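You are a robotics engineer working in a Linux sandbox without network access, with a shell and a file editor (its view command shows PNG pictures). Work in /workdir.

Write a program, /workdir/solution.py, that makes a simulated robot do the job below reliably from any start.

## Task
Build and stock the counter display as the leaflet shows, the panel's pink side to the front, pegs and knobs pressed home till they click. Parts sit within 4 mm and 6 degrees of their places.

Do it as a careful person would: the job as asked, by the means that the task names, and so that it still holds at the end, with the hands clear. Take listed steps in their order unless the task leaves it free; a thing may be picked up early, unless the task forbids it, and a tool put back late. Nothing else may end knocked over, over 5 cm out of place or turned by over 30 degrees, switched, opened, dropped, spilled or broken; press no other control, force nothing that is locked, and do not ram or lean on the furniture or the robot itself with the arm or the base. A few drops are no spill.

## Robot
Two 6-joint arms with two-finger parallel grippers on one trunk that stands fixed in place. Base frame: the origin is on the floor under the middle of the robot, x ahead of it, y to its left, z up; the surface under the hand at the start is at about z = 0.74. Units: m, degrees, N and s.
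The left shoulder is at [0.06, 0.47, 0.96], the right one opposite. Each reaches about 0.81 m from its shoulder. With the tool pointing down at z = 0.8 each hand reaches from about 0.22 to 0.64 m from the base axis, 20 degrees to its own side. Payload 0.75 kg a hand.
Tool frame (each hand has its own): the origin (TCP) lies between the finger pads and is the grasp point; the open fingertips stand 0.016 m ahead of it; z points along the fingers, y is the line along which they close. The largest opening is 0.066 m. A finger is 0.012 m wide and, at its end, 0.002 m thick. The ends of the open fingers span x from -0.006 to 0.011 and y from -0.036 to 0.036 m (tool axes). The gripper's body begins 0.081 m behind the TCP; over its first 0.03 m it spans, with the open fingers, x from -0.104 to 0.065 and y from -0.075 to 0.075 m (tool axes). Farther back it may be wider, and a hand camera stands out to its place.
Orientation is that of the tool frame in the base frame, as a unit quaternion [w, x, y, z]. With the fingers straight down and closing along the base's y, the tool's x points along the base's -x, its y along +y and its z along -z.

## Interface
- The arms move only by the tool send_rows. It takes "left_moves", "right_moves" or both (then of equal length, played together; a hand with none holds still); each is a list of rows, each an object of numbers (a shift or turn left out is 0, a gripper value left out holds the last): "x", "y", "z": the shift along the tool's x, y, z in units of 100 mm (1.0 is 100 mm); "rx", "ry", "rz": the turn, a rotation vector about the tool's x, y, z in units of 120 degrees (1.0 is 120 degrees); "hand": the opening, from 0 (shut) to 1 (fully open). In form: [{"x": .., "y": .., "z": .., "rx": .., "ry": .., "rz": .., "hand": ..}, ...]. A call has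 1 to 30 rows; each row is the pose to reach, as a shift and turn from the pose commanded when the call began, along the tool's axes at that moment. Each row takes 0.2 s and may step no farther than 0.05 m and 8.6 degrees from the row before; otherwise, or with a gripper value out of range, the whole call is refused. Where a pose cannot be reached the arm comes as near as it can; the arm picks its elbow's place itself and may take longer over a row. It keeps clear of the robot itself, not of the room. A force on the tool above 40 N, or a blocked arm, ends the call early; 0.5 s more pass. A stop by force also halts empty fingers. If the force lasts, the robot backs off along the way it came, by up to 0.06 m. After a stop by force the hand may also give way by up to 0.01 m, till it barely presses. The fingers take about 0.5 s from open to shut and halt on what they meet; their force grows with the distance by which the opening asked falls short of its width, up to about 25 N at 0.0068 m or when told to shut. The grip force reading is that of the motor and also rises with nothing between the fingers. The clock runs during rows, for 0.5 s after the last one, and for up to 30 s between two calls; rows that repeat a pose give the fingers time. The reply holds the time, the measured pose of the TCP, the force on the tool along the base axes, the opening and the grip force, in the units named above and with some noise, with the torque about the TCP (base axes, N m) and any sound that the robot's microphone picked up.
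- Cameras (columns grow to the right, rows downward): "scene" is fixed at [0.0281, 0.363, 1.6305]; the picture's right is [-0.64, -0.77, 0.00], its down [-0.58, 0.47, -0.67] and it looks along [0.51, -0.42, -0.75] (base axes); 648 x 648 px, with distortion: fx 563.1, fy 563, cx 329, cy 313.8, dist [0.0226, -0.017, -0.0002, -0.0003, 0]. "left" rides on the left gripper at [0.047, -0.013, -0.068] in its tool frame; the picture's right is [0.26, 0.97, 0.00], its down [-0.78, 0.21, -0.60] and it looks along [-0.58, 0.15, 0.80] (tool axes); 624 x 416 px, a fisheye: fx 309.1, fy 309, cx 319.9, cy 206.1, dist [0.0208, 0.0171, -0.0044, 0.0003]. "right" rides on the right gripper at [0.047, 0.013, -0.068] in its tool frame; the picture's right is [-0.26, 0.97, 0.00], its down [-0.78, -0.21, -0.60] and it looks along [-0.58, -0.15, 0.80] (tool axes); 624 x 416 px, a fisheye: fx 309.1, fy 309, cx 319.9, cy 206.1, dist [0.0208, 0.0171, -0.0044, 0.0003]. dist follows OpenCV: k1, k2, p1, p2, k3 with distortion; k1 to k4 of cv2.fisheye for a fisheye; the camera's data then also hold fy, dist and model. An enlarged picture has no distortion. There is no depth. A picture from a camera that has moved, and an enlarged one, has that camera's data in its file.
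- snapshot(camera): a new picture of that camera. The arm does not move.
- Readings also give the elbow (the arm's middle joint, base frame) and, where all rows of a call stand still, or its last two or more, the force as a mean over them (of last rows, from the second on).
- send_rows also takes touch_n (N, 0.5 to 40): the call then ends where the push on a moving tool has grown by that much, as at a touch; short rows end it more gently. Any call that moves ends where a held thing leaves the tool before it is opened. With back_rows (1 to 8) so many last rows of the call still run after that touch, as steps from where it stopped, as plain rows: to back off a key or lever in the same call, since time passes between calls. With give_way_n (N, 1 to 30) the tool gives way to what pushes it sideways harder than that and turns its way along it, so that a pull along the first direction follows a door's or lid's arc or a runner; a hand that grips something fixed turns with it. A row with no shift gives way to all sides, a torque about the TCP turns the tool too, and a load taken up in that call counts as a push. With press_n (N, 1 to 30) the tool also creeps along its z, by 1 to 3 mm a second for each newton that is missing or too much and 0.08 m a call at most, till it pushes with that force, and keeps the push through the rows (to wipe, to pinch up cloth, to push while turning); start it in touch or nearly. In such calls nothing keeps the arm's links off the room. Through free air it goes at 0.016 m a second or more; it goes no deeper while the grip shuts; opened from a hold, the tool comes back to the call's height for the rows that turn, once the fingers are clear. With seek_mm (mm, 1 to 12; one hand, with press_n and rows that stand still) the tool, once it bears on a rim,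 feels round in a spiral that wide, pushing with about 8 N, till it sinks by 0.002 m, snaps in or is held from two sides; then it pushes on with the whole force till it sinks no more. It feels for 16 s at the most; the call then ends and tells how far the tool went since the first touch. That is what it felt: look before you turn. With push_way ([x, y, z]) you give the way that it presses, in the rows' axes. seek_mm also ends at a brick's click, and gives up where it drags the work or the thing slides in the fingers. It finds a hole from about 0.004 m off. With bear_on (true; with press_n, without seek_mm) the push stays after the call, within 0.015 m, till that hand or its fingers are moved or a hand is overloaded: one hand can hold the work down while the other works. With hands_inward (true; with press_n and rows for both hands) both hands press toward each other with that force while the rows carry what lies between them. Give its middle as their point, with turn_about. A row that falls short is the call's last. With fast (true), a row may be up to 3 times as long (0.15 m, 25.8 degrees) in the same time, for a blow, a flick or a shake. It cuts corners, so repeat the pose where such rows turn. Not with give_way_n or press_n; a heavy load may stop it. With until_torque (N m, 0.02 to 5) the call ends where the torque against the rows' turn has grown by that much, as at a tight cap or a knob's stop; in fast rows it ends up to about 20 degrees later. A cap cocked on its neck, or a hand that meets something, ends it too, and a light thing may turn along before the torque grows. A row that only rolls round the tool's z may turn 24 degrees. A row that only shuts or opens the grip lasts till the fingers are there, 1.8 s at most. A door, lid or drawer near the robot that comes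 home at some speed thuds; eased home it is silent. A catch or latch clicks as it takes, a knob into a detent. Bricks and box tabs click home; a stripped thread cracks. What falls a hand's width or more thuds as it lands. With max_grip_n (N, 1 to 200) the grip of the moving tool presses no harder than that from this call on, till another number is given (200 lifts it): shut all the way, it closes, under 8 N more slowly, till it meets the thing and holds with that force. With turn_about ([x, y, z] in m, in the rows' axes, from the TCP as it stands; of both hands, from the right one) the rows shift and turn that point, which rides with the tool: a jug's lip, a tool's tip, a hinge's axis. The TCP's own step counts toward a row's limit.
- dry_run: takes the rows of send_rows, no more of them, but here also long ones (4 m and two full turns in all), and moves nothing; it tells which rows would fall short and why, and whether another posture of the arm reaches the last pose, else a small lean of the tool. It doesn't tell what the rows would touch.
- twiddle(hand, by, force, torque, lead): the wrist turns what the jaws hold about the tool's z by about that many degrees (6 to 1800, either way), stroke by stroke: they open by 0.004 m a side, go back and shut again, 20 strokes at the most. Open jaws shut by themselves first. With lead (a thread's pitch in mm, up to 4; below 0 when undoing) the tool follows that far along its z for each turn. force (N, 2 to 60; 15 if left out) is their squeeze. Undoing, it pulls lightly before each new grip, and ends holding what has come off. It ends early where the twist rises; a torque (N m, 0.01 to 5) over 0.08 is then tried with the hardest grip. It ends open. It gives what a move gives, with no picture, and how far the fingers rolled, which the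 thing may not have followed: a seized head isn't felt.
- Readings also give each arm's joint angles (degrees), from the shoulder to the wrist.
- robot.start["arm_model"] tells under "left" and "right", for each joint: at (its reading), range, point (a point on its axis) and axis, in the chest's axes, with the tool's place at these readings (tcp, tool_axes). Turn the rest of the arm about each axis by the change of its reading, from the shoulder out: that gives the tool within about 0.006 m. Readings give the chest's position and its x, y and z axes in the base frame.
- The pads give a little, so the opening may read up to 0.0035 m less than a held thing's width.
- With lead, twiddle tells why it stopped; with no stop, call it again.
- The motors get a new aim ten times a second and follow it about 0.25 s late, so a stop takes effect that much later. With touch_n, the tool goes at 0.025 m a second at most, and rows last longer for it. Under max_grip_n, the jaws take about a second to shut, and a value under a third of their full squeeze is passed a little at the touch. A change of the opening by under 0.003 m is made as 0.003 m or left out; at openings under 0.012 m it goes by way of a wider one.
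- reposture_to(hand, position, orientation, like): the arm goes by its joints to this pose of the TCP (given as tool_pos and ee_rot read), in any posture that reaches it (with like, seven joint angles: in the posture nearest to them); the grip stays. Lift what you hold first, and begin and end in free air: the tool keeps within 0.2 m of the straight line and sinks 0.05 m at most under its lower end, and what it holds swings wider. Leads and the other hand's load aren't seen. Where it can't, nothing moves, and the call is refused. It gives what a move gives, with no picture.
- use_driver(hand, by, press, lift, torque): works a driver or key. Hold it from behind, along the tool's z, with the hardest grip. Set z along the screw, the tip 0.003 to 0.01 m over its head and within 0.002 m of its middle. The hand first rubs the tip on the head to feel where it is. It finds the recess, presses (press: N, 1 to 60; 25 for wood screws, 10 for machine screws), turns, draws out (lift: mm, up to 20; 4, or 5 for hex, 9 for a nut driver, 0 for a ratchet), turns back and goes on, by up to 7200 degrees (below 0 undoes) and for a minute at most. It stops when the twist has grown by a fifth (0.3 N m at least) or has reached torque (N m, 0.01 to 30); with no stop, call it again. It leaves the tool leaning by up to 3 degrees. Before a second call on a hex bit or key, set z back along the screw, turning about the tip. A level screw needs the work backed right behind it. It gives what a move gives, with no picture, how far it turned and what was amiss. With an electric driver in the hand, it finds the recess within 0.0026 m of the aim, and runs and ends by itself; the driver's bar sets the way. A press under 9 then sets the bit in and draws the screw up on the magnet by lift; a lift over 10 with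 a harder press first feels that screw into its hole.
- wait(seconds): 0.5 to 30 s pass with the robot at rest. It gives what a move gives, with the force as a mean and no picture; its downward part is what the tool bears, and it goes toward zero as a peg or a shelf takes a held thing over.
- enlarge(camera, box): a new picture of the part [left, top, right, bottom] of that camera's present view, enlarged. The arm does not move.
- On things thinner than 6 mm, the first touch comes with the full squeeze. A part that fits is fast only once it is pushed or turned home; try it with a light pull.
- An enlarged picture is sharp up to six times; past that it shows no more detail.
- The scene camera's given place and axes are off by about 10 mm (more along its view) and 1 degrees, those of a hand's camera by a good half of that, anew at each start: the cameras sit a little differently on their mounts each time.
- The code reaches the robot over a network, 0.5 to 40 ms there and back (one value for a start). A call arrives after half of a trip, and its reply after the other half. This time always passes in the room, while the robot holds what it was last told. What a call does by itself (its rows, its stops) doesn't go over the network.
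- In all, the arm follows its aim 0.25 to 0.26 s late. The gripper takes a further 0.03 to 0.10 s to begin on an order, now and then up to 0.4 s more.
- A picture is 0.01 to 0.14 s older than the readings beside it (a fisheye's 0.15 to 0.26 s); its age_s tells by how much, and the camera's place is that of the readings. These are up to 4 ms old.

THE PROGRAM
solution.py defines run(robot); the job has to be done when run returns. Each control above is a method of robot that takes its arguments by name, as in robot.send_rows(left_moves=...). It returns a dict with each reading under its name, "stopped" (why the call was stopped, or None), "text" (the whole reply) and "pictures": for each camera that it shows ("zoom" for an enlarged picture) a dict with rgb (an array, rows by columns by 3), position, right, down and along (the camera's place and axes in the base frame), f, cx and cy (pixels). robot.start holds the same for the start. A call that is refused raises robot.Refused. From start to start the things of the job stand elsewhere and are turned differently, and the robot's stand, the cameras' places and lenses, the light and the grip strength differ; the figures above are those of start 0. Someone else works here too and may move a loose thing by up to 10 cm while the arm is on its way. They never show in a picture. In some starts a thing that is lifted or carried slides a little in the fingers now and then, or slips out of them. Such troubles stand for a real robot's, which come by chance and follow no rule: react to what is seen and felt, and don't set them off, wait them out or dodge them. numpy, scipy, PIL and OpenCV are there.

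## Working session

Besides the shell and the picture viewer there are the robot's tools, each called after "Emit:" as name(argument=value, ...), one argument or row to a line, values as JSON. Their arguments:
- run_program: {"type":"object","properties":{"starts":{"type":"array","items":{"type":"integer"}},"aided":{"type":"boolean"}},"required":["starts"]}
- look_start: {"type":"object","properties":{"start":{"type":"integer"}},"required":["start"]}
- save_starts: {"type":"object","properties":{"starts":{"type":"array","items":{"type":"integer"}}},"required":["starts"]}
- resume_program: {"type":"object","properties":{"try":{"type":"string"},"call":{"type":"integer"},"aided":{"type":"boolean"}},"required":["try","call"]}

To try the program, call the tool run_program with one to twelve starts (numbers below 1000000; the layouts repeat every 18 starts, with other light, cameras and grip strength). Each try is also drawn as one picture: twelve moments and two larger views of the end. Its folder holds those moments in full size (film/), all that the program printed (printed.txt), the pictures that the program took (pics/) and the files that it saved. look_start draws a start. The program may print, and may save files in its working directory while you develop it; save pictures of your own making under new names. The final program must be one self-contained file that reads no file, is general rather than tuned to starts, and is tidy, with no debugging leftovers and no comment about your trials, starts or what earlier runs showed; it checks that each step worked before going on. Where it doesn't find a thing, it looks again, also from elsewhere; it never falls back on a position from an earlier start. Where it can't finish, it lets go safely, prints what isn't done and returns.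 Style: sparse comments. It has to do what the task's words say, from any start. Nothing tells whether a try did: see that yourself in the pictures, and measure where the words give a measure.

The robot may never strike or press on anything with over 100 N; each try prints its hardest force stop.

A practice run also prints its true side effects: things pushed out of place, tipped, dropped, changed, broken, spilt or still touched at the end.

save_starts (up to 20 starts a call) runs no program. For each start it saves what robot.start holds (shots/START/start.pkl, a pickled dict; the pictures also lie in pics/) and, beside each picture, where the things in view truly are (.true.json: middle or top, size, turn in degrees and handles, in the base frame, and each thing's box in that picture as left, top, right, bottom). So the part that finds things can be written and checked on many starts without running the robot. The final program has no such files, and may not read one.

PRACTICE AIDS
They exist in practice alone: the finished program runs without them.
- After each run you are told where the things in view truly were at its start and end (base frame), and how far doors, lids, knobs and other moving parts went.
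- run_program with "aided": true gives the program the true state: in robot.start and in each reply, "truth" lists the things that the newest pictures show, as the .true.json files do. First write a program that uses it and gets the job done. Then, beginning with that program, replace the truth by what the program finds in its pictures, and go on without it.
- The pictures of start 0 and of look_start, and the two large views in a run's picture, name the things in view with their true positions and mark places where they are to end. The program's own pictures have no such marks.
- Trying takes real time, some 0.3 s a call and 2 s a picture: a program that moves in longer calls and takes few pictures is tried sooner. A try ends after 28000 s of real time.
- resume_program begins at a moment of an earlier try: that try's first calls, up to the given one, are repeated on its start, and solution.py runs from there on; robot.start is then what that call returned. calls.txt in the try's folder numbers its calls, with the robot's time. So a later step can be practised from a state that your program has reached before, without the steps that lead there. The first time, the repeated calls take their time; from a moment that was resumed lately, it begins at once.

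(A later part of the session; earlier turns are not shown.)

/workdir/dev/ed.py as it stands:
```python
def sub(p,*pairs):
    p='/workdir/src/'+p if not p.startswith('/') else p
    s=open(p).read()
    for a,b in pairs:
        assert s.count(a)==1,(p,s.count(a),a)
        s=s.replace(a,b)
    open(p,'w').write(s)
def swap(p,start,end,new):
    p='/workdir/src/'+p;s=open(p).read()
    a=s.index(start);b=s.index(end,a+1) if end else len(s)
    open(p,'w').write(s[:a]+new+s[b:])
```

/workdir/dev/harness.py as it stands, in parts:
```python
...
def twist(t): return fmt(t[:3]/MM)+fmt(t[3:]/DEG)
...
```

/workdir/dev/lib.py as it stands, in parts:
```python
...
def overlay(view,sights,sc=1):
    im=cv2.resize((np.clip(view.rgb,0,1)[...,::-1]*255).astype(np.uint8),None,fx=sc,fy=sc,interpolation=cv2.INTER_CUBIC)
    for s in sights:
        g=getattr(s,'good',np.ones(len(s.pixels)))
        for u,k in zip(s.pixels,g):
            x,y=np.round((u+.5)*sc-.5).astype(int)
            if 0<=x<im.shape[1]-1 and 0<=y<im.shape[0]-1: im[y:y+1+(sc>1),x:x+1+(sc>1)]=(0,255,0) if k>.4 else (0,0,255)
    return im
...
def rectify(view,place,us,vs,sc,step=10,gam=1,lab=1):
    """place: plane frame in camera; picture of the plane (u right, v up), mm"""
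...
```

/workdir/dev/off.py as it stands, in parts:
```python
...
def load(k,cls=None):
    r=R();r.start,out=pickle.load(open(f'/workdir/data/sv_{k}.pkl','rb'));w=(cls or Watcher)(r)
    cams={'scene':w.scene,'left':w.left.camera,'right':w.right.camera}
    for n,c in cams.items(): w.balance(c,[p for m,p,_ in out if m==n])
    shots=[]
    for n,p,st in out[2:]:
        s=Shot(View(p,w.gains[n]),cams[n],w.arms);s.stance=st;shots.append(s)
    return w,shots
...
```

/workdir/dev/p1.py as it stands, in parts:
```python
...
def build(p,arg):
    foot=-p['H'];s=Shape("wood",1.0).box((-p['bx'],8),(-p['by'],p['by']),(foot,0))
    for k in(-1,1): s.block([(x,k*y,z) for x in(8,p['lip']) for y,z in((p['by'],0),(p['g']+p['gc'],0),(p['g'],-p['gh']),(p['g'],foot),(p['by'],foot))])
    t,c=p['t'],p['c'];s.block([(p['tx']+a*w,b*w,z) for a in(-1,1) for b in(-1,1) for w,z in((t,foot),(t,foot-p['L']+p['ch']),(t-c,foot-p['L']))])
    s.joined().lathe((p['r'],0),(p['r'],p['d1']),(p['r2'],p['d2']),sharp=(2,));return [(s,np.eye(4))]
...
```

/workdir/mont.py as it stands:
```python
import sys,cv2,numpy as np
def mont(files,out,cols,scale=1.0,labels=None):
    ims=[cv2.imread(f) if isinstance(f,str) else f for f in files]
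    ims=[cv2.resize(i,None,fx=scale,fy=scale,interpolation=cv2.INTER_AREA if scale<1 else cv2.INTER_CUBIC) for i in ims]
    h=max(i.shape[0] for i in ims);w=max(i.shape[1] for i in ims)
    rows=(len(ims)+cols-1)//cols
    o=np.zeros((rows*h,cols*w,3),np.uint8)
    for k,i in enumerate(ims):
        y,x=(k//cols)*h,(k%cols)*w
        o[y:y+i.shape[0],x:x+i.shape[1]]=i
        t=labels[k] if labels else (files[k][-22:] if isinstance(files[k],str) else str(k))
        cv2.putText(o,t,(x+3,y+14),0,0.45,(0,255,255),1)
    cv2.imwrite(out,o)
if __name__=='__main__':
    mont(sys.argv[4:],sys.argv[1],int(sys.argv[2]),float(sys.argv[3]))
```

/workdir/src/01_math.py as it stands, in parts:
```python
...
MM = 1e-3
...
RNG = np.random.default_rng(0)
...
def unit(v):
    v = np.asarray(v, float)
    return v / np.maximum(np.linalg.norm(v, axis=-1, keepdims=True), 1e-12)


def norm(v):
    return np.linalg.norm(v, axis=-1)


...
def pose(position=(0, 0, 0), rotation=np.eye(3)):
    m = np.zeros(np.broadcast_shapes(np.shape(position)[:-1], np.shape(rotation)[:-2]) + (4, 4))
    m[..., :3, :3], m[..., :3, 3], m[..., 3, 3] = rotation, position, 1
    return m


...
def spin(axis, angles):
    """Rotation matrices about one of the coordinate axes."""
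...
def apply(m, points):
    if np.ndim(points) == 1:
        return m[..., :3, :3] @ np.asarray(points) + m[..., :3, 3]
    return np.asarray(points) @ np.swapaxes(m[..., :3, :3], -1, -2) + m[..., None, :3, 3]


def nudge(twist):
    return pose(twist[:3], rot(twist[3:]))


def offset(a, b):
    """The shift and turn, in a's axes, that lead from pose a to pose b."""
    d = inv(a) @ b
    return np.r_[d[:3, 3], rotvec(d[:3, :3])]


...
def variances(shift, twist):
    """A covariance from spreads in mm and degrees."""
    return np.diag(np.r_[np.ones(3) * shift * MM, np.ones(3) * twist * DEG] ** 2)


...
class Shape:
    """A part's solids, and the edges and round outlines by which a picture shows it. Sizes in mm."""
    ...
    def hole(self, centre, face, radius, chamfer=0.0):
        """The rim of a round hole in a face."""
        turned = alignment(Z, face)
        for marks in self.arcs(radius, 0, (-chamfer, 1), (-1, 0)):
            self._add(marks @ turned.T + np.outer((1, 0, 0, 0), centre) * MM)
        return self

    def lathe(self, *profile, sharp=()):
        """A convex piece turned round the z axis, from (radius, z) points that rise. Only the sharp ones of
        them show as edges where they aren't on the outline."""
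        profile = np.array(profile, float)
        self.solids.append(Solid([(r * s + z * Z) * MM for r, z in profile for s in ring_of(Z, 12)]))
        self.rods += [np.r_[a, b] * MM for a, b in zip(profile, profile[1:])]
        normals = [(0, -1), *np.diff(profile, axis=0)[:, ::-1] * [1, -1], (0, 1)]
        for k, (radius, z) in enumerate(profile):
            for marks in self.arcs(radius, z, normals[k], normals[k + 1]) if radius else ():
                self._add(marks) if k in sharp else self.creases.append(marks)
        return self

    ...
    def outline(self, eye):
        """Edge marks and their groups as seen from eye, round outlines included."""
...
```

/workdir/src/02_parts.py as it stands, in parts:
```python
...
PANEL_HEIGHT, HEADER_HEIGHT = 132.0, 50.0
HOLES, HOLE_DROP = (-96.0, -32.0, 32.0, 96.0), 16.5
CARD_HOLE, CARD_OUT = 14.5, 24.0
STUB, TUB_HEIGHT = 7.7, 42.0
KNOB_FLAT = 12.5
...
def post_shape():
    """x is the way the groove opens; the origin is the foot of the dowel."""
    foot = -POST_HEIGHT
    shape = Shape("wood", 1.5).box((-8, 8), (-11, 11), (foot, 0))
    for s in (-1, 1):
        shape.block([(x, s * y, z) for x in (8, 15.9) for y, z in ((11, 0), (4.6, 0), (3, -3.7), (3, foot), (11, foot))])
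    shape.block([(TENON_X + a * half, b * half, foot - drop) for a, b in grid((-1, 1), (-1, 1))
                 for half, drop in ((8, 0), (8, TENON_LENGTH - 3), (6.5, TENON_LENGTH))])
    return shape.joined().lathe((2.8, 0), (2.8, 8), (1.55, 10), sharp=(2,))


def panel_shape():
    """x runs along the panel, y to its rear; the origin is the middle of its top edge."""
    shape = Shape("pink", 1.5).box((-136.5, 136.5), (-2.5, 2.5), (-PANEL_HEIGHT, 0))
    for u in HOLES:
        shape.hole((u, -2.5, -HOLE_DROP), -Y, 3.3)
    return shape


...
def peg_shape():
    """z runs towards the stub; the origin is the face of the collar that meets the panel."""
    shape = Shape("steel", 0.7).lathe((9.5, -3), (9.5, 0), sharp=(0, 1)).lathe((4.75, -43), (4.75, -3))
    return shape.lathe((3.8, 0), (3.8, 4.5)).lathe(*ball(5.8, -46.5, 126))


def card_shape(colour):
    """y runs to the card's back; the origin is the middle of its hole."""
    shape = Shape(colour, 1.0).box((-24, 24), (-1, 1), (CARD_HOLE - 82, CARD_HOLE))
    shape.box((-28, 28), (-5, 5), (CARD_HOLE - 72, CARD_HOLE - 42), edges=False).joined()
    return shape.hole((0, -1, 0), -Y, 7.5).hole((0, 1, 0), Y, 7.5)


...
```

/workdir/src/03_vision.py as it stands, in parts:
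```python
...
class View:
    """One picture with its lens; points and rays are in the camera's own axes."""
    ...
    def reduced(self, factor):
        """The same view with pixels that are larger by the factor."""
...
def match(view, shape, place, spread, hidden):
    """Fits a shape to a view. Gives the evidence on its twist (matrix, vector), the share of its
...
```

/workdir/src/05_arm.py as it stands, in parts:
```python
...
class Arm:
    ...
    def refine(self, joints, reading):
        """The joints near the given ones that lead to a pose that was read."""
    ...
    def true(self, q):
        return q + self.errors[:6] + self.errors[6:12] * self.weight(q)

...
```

View /workdir/v/a.png

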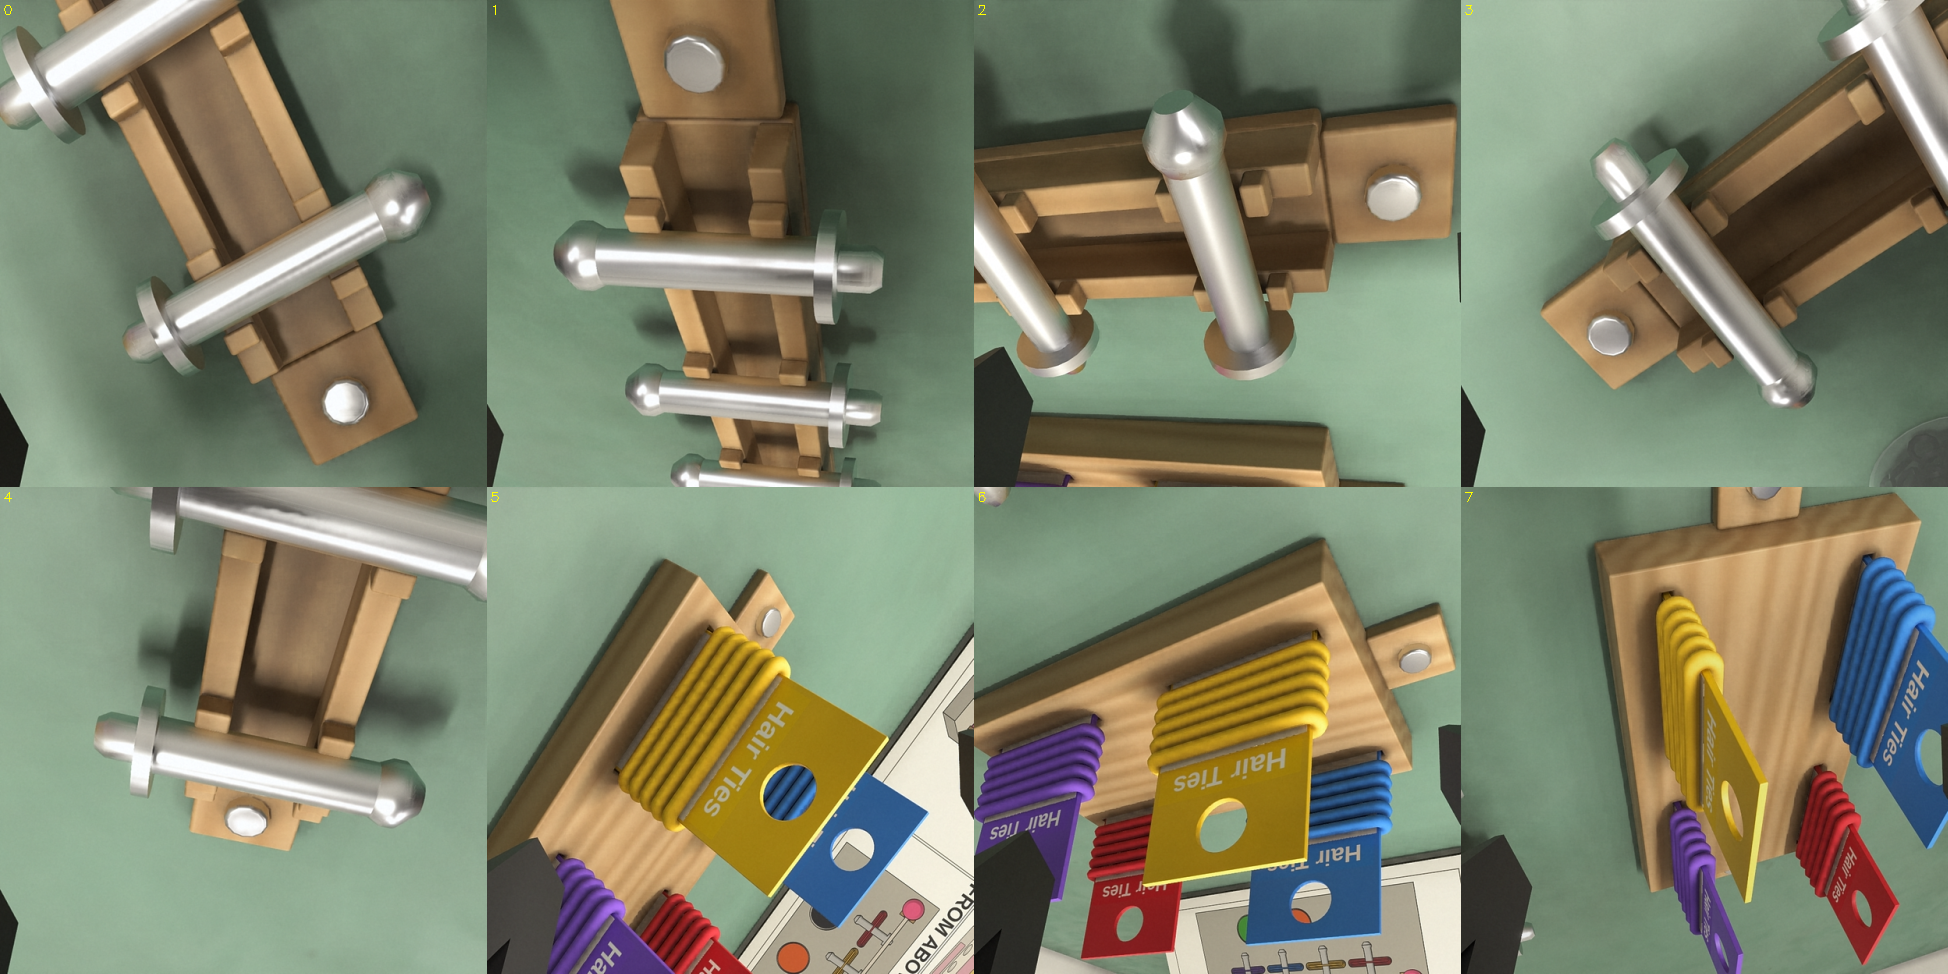

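View /workdir/v/b.png

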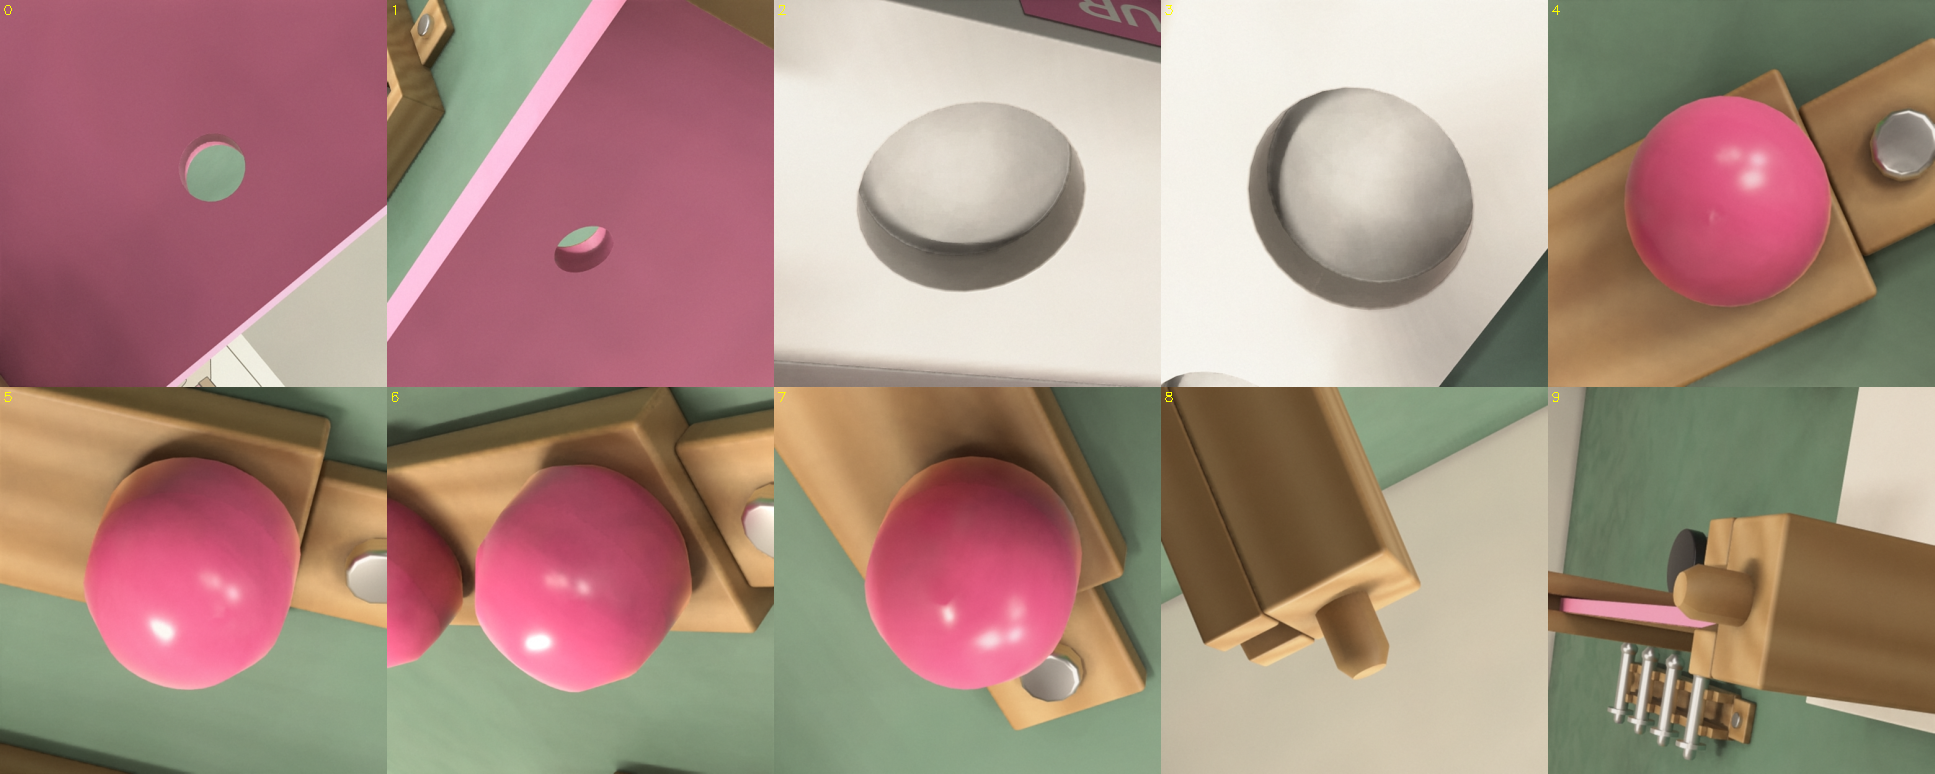

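```bash
cd /workdir; cat > dev/p2.py <<'E'
from harness import *
o=pickle.load(open('../data/views53.pkl','rb'))
def fit(views,build,p0,sd,sp=variances(3,2),reach=(10,8,6,6,4,4,3,3,2),name='a'):
    groups=[]
    for x in views:
        v=View(x[0],x[1]);pl=x[2][0];r=match(v,build(p0,0)[0][0],pl,sp,nothing);pl=pl@nudge(r[4])
        groups.append(dict(place=pl,spread=sp/4,shots=[(v,np.eye(4),0,nothing)]))
    p=refine(build,p0,sd,groups,12,reach,False)
    print([round(float(np.mean(np.concatenate([s.good for s in g['sights'][0]]))),2) for g in groups])
    return [overlay(g['shots'][0][0],g['sights'][0]) for g in groups]
def peg(p,_):
    s=Shape('steel',.5).lathe((p['R'],-p['c']),(p['R'],0),sharp=(0,1)).lathe((p['r'],-p['n']),(p['r'],-p['c']))
    s.lathe((p['s'],0),(p['s'],p['s1']),(p['s2'],p['L']),sharp=(2,)).lathe((p['t'],-p['T']),(p['h'],-p['H']),(p['r'],-p['n']),sharp=(0,))
    return [(s,np.eye(4))]
if __name__=='__main__':
  ims=fit(o['peg'],peg,dict(R=9.5,c=3,r=4.9,n=42.5,s=3.4,s1=6,s2=2.4,L=8,t=2.5,T=52.5,h=6.3,H=46.5),{'*':1.,'R':.02})
  def card(p,_):
    s=Shape('yellow',1.).box((-24,24),(-p['t'],p['t']),(-20,p['top'])).hole((0,-p['t'],0),-Y,p['r']).hole((0,p['t'],0),Y,p['r']);return [(s,np.eye(4))]
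  ims+=fit(o['card'],card,dict(t=1,top=14.5,r=7.5),{'*':1.})
  mont(ims,'../v/a.png',4,.78)
E
./py p2.py; grep -o '"name": "display peg[^}]*' start0/pics/000_scene.true.json | head -2; python3 -c "
import json
for t in json.load(open('/workdir/start0/pics/000_scene.true.json')): print({k:v for k,v in t.items() if k!='box'})"
```

```text
R=9.49(0.02) c=3.15(0.02) r=4.92(0.02) n=43.63(0.12) s=3.22(0.02) s1=6.18(0.08) s2=1.60(0.05) L=7.60(0.04) t=2.81(0.04) T=52.79(0.15) h=6.14(0.03) H=47.68(0.15)
[0.59, 0.56, 0.34, 0.5, 0.33]
t=0.90(0.02) top=13.04(0.05) r=7.62(0.02)
[0.58, 0.76, 0.74]grep: start0/pics/000_scene.true.json: No such file or directory
Traceback (most recent call last):
  File "<string>", line 3, in <module>
    for t in json.load(open('/workdir/start0/pics/000_scene.true.json')): print({k:v for k,v in t.items() if k!='box'})
                       ~~~~^^^^^^^^^^^^^^^^^^^^^^^^^^^^^^^^^^^^^^^^^^^^
FileNotFoundError: [Errno 2] No such file or directory: '/workdir/start0/pics/000_scene.true.json'
```

View /workdir/v/a.png

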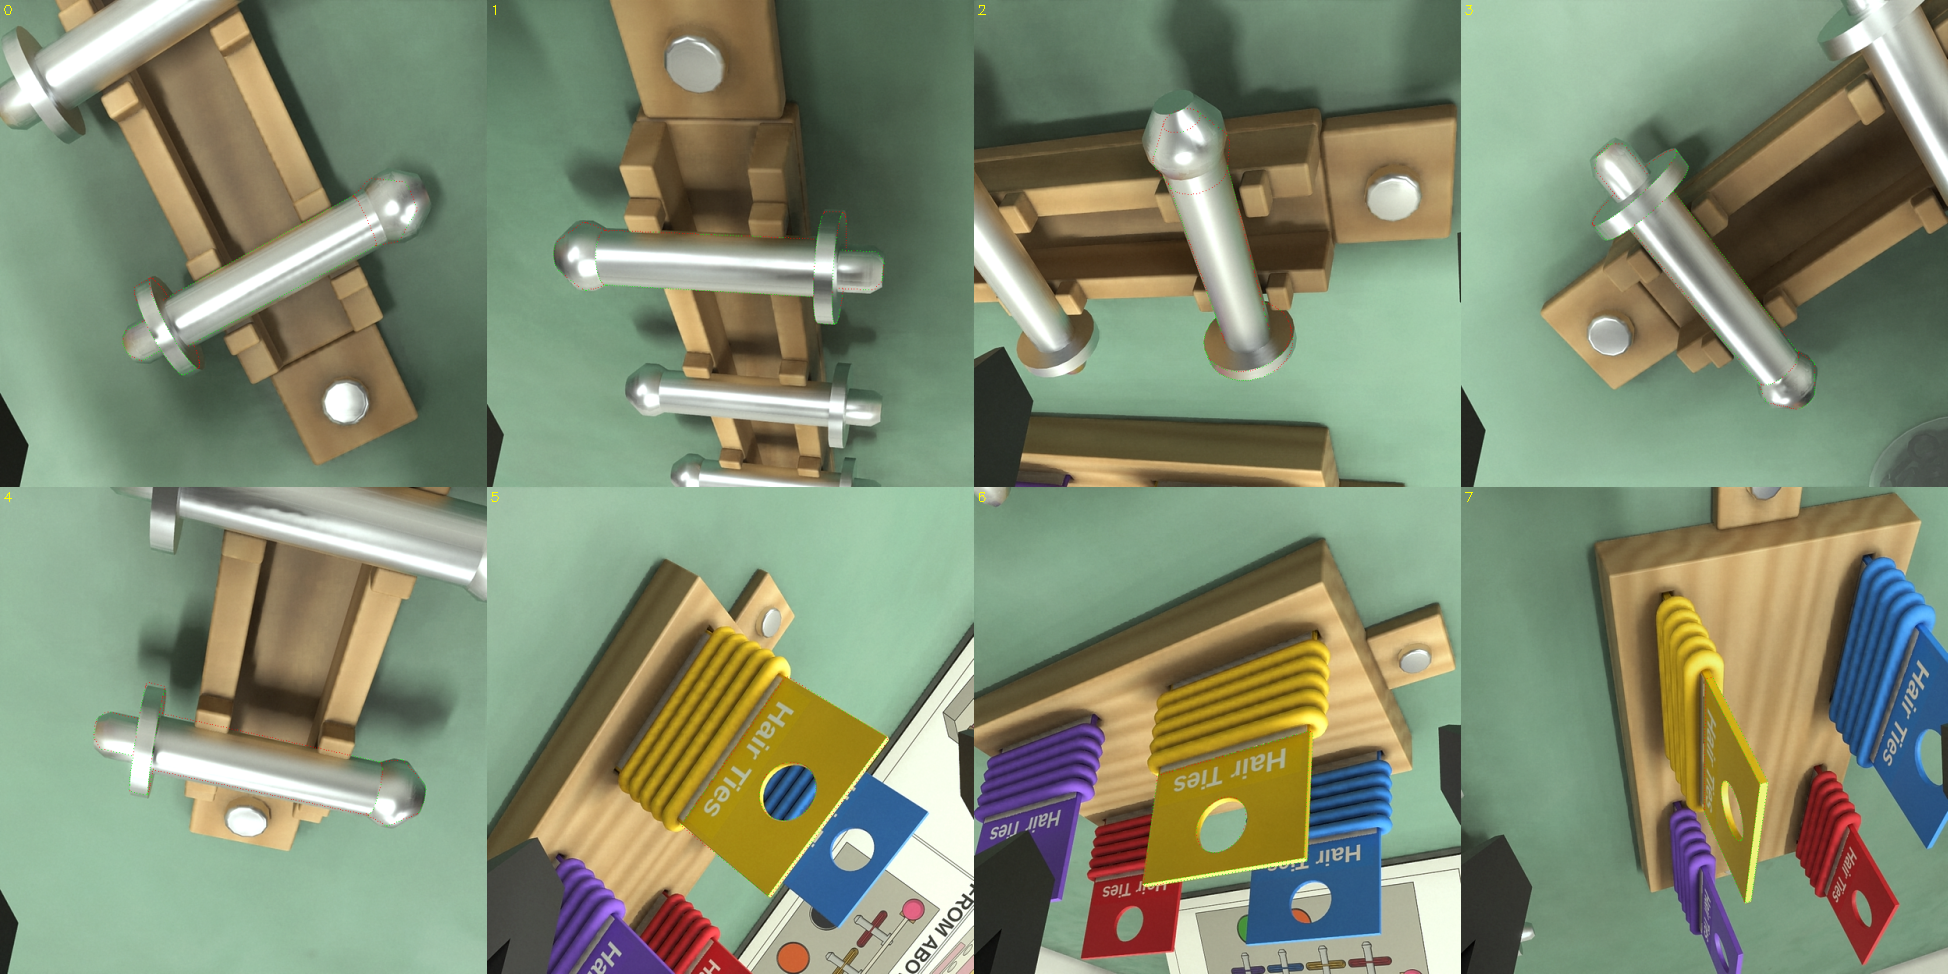

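```bash
cd /workdir; f=$(ls shots/0/pics/*scene*.true.json shots/0/*scene*.true.json 2>/dev/null| head -1); python3 -c "
import json,sys
d=json.load(open('$f'));d=d if isinstance(d,list) else d.get('things',d)
seen=set()
for t in d:
    if t['name'] not in seen: print({k:v for k,v in t.items() if 'box' not in k});seen.add(t['name'])"
cat > /tmp/s.py <<'E'
from p2 import *
ims=[]
for k in (1,4,0,3):
    x=o['peg'][k];v=View(x[0],x[1]);pl=x[2][0]
    s=Shape('steel',.5).lathe((9.5,-3),(9.5,0),sharp=(0,1)).lathe((4.8,-43),(4.8,-3))
    r=match(v,s,pl,variances(3,2),nothing);pl=pl@nudge(r[4]);print(r[2],twist(r[4]),np.linalg.norm(pl[:3,3]))
    eye=inv(pl)[:3,3];n=unit(eye*[1,1,0]);P=pose((0,0,0),np.column_stack([Z,np.cross(n,Z),n]))
    ims.append(rectify(v,pl@P,(-58,14),(-12,12),13,2,1,2))
mont(ims,'../v/a.png',2,1)
E
./py /tmp/s.py
```

```text
{'name': 'display base', 'centre': [0.605, -0.134, 0.757], 'size': [0.33, 0.15, 0.034], 'yaw': -91.0, 'tilt': 0, 'foot_top_z': [0.74, 0.774]}
{'name': 'grooved post', 'centre': [0.555, 0.28, 0.854], 'size': [0.024, 0.022, 0.221], 'yaw': -180.0, 'tilt': 0, 'foot_top_z': [0.744, 0.965]}
{'name': 'pink peg panel', 'centre': [0.746, 0.2, 0.81], 'size': [0.273, 0.132, 0.005], 'yaw': -90.0, 'tilt': 92, 'foot_top_z': [0.744, 0.876]}
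{'name': 'header sign', 'centre': [0.695, 0.2, 0.769], 'size': [0.273, 0.005, 0.05], 'yaw': -90.0, 'tilt': 0, 'foot_top_z': [0.744, 0.794]}
{'name': 'red hair tie card', 'centre': [0.625, -0.442, 0.784], 'size': [0.056, 0.01, 0.082], 'yaw': -90.0, 'tilt': 0, 'foot_top_z': [0.743, 0.825]}
{'name': 'yellow hair tie card', 'centre': [0.565, -0.358, 0.784], 'size': [0.056, 0.01, 0.082], 'yaw': -90.0, 'tilt': 0, 'foot_top_z': [0.743, 0.825]}
{'name': 'blue hair tie card', 'centre': [0.625, -0.358, 0.784], 'size': [0.056, 0.01, 0.082], 'yaw': -90.0, 'tilt': 0, 'foot_top_z': [0.743, 0.825]}
{'name': 'purple hair tie card', 'centre': [0.565, -0.442, 0.784], 'size': [0.056, 0.01, 0.082], 'yaw': -90.0, 'tilt': 0, 'foot_top_z': [0.743, 0.825]}
{'name': 'black elastics tub', 'centre': [0.466, 0.053, 0.761], 'size': [0.042, 0.042, 0.042], 'yaw': 86.0, 'tilt': 0, 'foot_top_z': [0.74, 0.782]}
{'name': 'orange elastics tub', 'centre': [0.322, -0.303, 0.761], 'size': [0.042, 0.042, 0.042], 'yaw': 94.0, 'tilt': 0, 'foot_top_z': [0.74, 0.782]}
{'name': 'green elastics tub', 'centre': [0.43, -0.168, 0.761], 'size': [0.042, 0.042, 0.042], 'yaw': 79.0, 'tilt': 0, 'foot_top_z': [0.74, 0.782]}
{'name': 'pink post knob', 'centre': [0.505, 0.294, 0.752], 'size': [0.028, 0.028, 0.025], 'yaw': -87.0, 'tilt': 158, 'foot_top_z': [0.734, 0.771]}
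{'name': 'display peg', 'centre': [0.466, -0.331, 0.761], 'size': [0.019, 0.019, 0.06], 'yaw': -90.0, 'tilt': 90, 'foot_top_z': [0.751, 0.771]}
0.5879899 [-2.1 -1.8 -1.0][1.3 0.3 -0.0] 0.14614925391353378
0.5812622 [0.2 2.7 -1.7][-2.7 1.7 -0.0] 0.14813530722400323
0.68404514 [2.3 -7.0 0.2][-1.6 3.3 0.3] 0.15699792140155244
0.4584673 [3.2 -5.8 -2.7][-4.4 2.0 0.1] 0.14618135764722204
```

View /workdir/v/a.png

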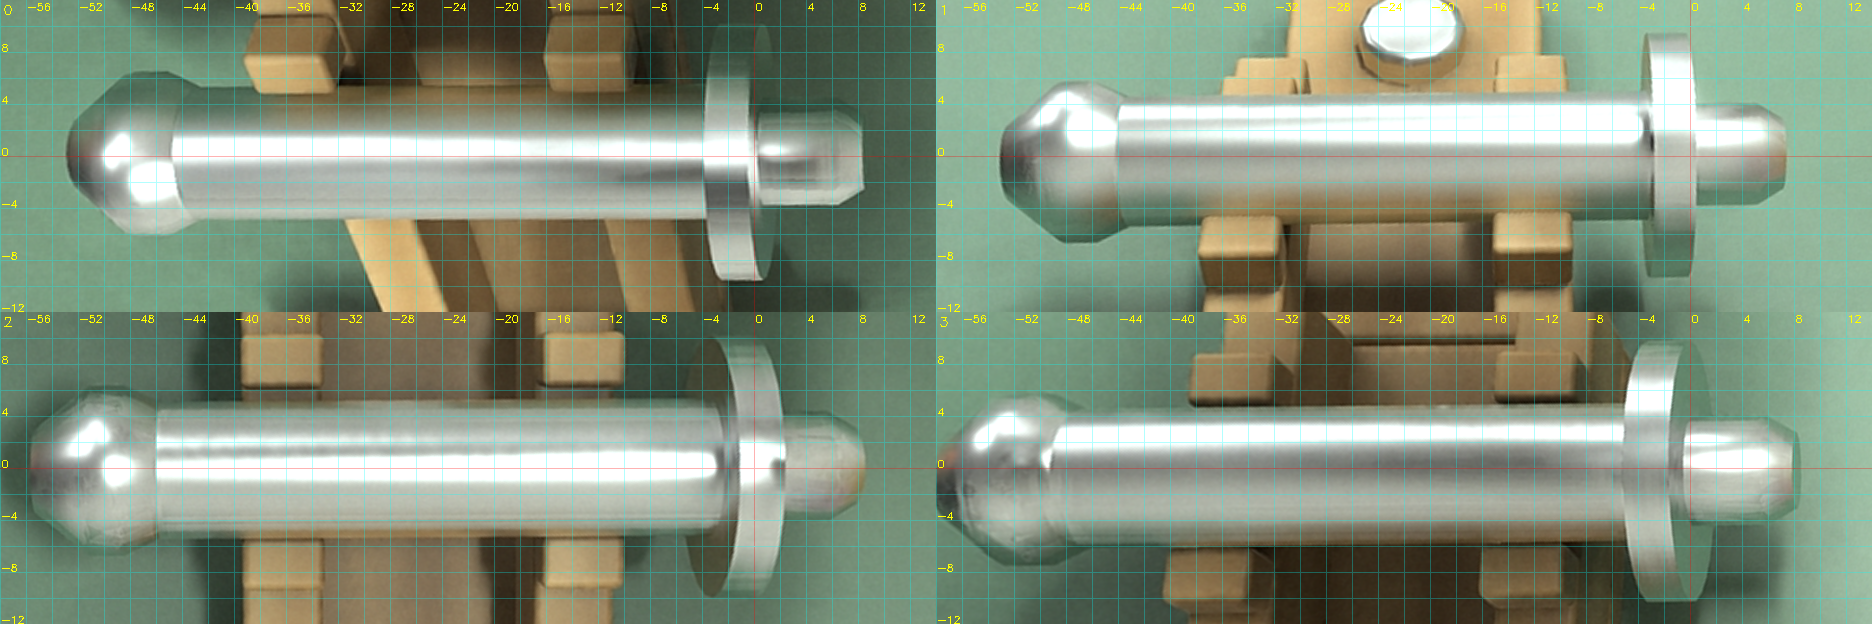

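```bash
cd /workdir; cat > /tmp/s.py <<'E'
from p2 import *
def peg(p,_):
    s=Shape('steel',.5).lathe((p['R'],-p['c']),(p['R'],0),sharp=(0,1)).lathe((p['r'],-p['n']),(p['r'],-p['c']))
    s.lathe((p['s'],0),(p['s'],p['s1']),(p['s2'],p['L']),sharp=(2,)).lathe((p['t'],-p['T']),(p['h'],-p['H']),(p['h'],-p['H2']),(p['r'],-p['n']),sharp=(0,))
    return [(s,np.eye(4))]
ims=fit(o['peg'],peg,dict(R=9.5,c=3,r=5,n=43,s=3.7,s1=5.5,s2=2.6,L=7.5,t=2.6,T=52.5,h=6.1,H=48,H2=45.5),{'*':.4,'R':.02},variances(4,3),(5,4,4,3,3,2))
def hole(p,_):
    s=Shape('pink',.5).box((-136.5,136.5),(-2.5,2.5),(-132,0)).hole((96,-2.5,-p['d']),-Y,p['r'],.5).hole((96,2.5,-p['d']),Y,p['r2'])
    s.marks[-len(s.marks)//1:,0]*=1
    return [(s,np.eye(4))]
for k,x in enumerate(o['hole']):
    v=View(x[0],x[1]);pl=x[2][0];s=panel_shape();r=match(v,s,pl,variances(2,.5),nothing);pl=pl@nudge(r[4]);print(r[2],twist(r[4]),pl[:3,3])
    ims.append(rectify(v,pl@pose((.096,-.0025,-.0165),spin(0,90*DEG)),(-10,10),(-10,20),20,1,1,2))
mont(ims,'../v/a.png',4,.78)
E
./py /tmp/s.py
```

```text
R=9.51(0.02) c=3.15(0.02) r=5.05(0.02) n=43.06(0.10) s=3.68(0.02) s1=5.79(0.09) s2=2.76(0.04) L=7.56(0.03) t=2.60(0.40) T=52.17(0.12) h=5.95(0.02) H=47.29(0.13) H2=45.56(0.15)
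[0.52, 0.49, 0.55, 0.64, 0.62]
0.5530112 [-3.0 0.4 0.3][0.0 0.0 0.0] [ 0.0829 -0.0865  0.1208]
0.74474776 [-1.7 -0.1 -1.0][0.2 0.1 -0.0] [-0.0744  0.0164  0.1878]
```

View /workdir/v/a.png

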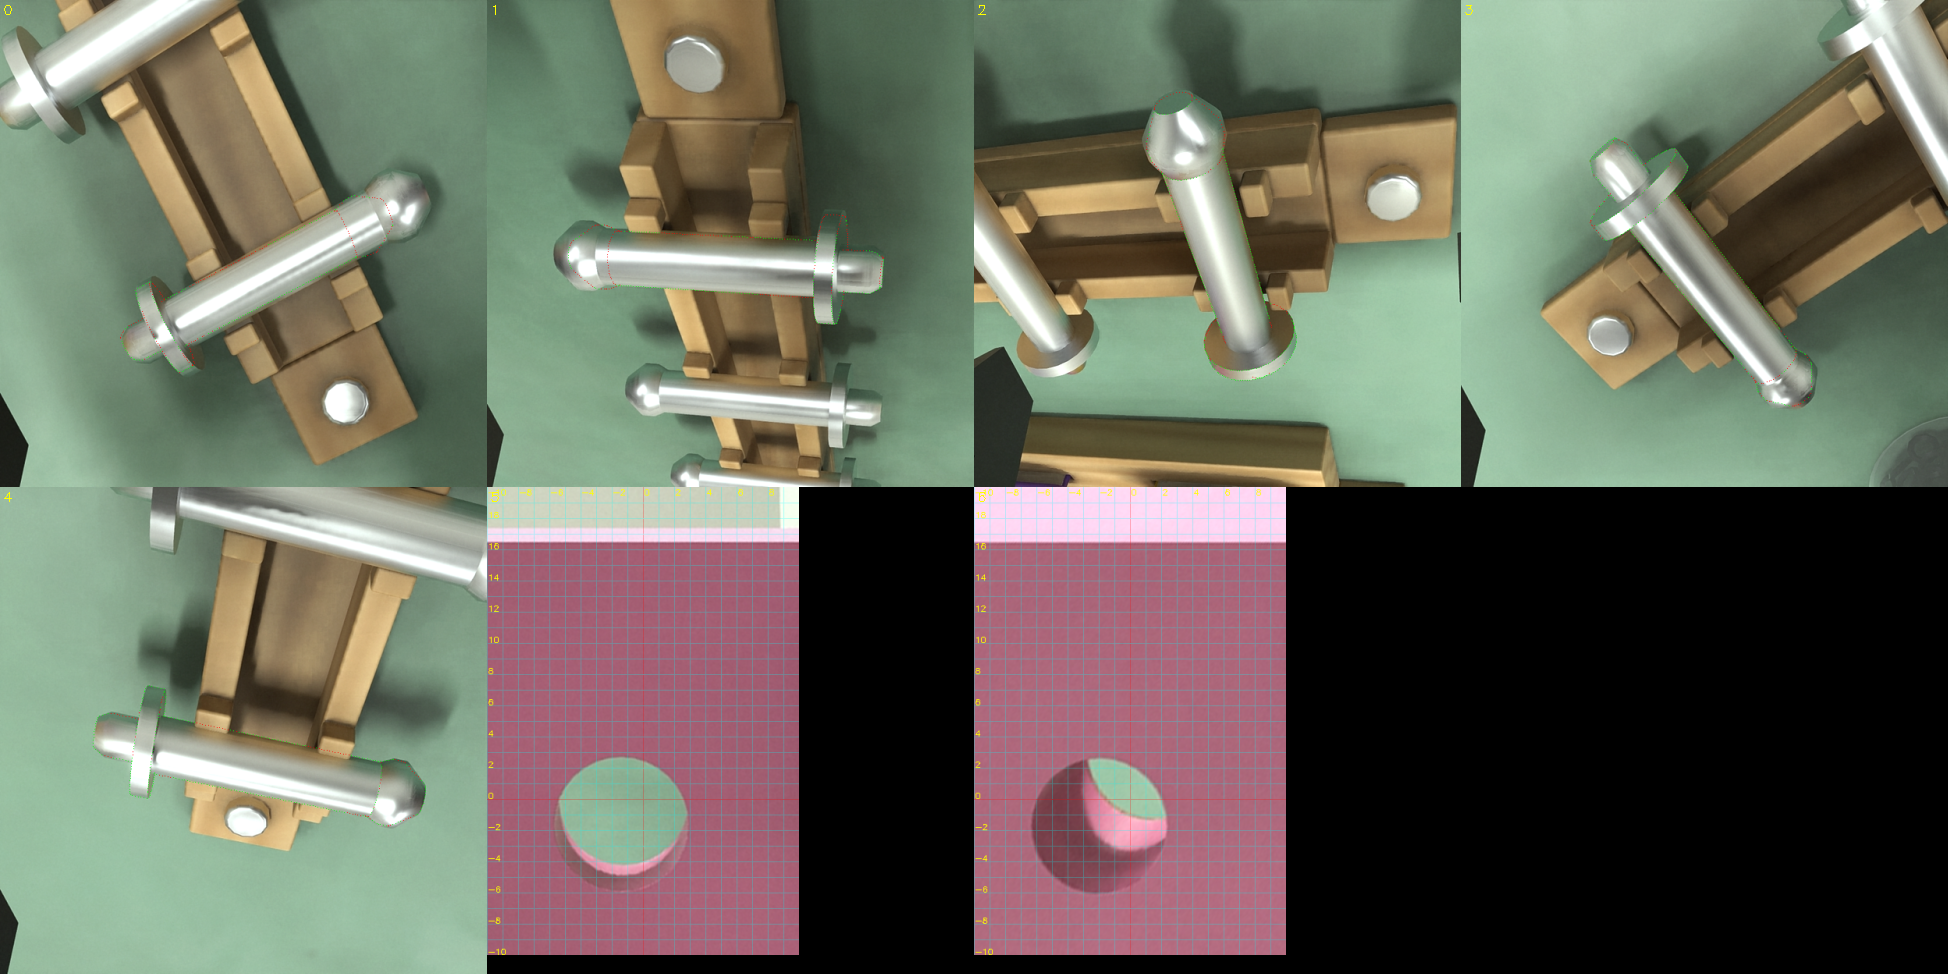

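```bash
cd /workdir; cat > /tmp/e.py <<'E'
from ed import *
sub('01_math.py',('''    def lathe(self, *profile, sharp=()):
        """A convex piece turned round the z axis, from (radius, z) points that rise. Only the sharp ones of
        them show as edges where they aren't on the outline."""''','''    def lathe(self, *profile, sharp=(), joints=()):
        """A convex piece turned round the z axis, from (radius, z) points that rise. The sharp ones of them
        show as edges, the joints with other pieces never, and the others where they are on the outline."""'''),
("if radius else ():\n                self._add","if radius and k not in joints else ():\n                self._add"))
sub('02_parts.py',("(-96.0, -32.0, 32.0, 96.0), 16.5","(-96.0, -32.0, 32.0, 96.0), 18.0"),("-Y, 3.3)","-Y, 4.2).hole((u, 2.5, -HOLE_DROP), Y, 4.2)"),("= 14.5, 24.0","= 13.0, 24.0"),("= 7.7, 42.0","= 7.5, 42.0"),
("(1.55, 10), sharp=(2,))","(1.55, 10), sharp=(2,), joints=(0,))"))
swap('02_parts.py','    shape = Shape("steel"','\n\ndef card_shape','''    shape = Shape("steel", 0.7, 0.25).lathe((9.5, -3), (9.5, 0), sharp=(0, 1))
    shape.lathe((5, -43), (5, -3), joints=(0, 1)).lathe((3.7, 0), (3.7, 5.7), (2.7, STUB), joints=(0,))
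    return shape.lathe((2.6, -52.3), (6, -47.5), (6, -45.4), (5, -43), sharp=(0,), joints=(3,))
''')
E
./py /tmp/e.py; cat > dev/p3.py <<'E'
from p2 import *
import lib
views=list(o['peg'])
s=peg_shape()
def fitv(x,pl,sp,rough):
    v=View(x[0],x[1]);d=np.linalg.norm(pl[:3,3])-.01;v=v.reduced(rough*MM*v.focal[0]/d);return match(v,s,pl,sp,nothing)
def ends(pl): return apply(pl,np.array([(0,0,.0075),(0,0,-.052)]))
ref=[];ims=[]
for x in views:
    best=max(((r[2],pl@nudge(r[4]),r) for pl in [x[2][0]@nudge(RNG.normal(size=6)*[.003,.003,.003,.02,.02,0]) for _ in range(25)] for r in [fitv(x,pl,variances(4,np.array([3,3,0])),.15)]),key=lambda a:a[0])
    ref.append(best[1]);print(round(best[0],2),twist(offset(x[2][0],best[1])));ims.append(overlay(best[2][5].view,[best[2][5]],2))
mont([cv2.resize(i,(600,600)) for i in ims],'../v/a.png',3,1)
for rough in (.12,.2,.3,.4):
  out=[]
  for x,t in zip(views,ref):
    res=[]
    for _ in range(12):
        pl=t@nudge(RNG.normal(size=6)*[.002,.002,.002,.02,.02,0]);r=fitv(x,pl,variances(2.2,np.array([1.5,1.5,0])),rough)
        e=ends(pl@nudge(r[4]));e0=ends(t);res.append((norm(np.cross(e,unit(e0))).max()/MM,r[2]))
    res=np.array(res);out.append('%d/12 e%.2f s%.2f'%((res[:,0]<.5).sum(),np.median(res[:,0]),np.median(res[:,1])))
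  print(rough,out)
E
time ./py p3.py
```

```text
0.63 [1.9 -16.2 3.0][-5.1 3.7 -0.0]
0.61 [1.3 0.7 -0.2][-1.0 3.2 -0.1]
0.57 [2.5 0.1 1.0][-2.6 3.9 -0.0]
0.67 [2.2 -2.9 -2.2][-0.8 3.8 0.0]
0.64 [1.8 1.1 -1.9][-1.6 3.9 0.1]
0.12 ['0/12 e1.46 s0.63', '9/12 e0.06 s0.60', '11/12 e0.17 s0.51', '9/12 e0.28 s0.58', '8/12 e0.17 s0.60']
0.2 ['0/12 e2.47 s0.67', '7/12 e0.14 s0.64', '11/12 e0.17 s0.57', '11/12 e0.11 s0.67', '6/12 e0.72 s0.54']
0.3 ['0/12 e3.18 s0.70', '5/12 e0.82 s0.68', '7/12 e0.24 s0.59', '6/12 e0.52 s0.70', '0/12 e0.97 s0.62']
0.4 ['0/12 e3.37 s0.69', '0/12 e2.81 s0.74', '6/12 e0.52 s0.64', '0/12 e1.15 s0.77', '0/12 e0.81 s0.72']
real	1m2.003s
user	2m1.761s
sys	0m1.341s
```

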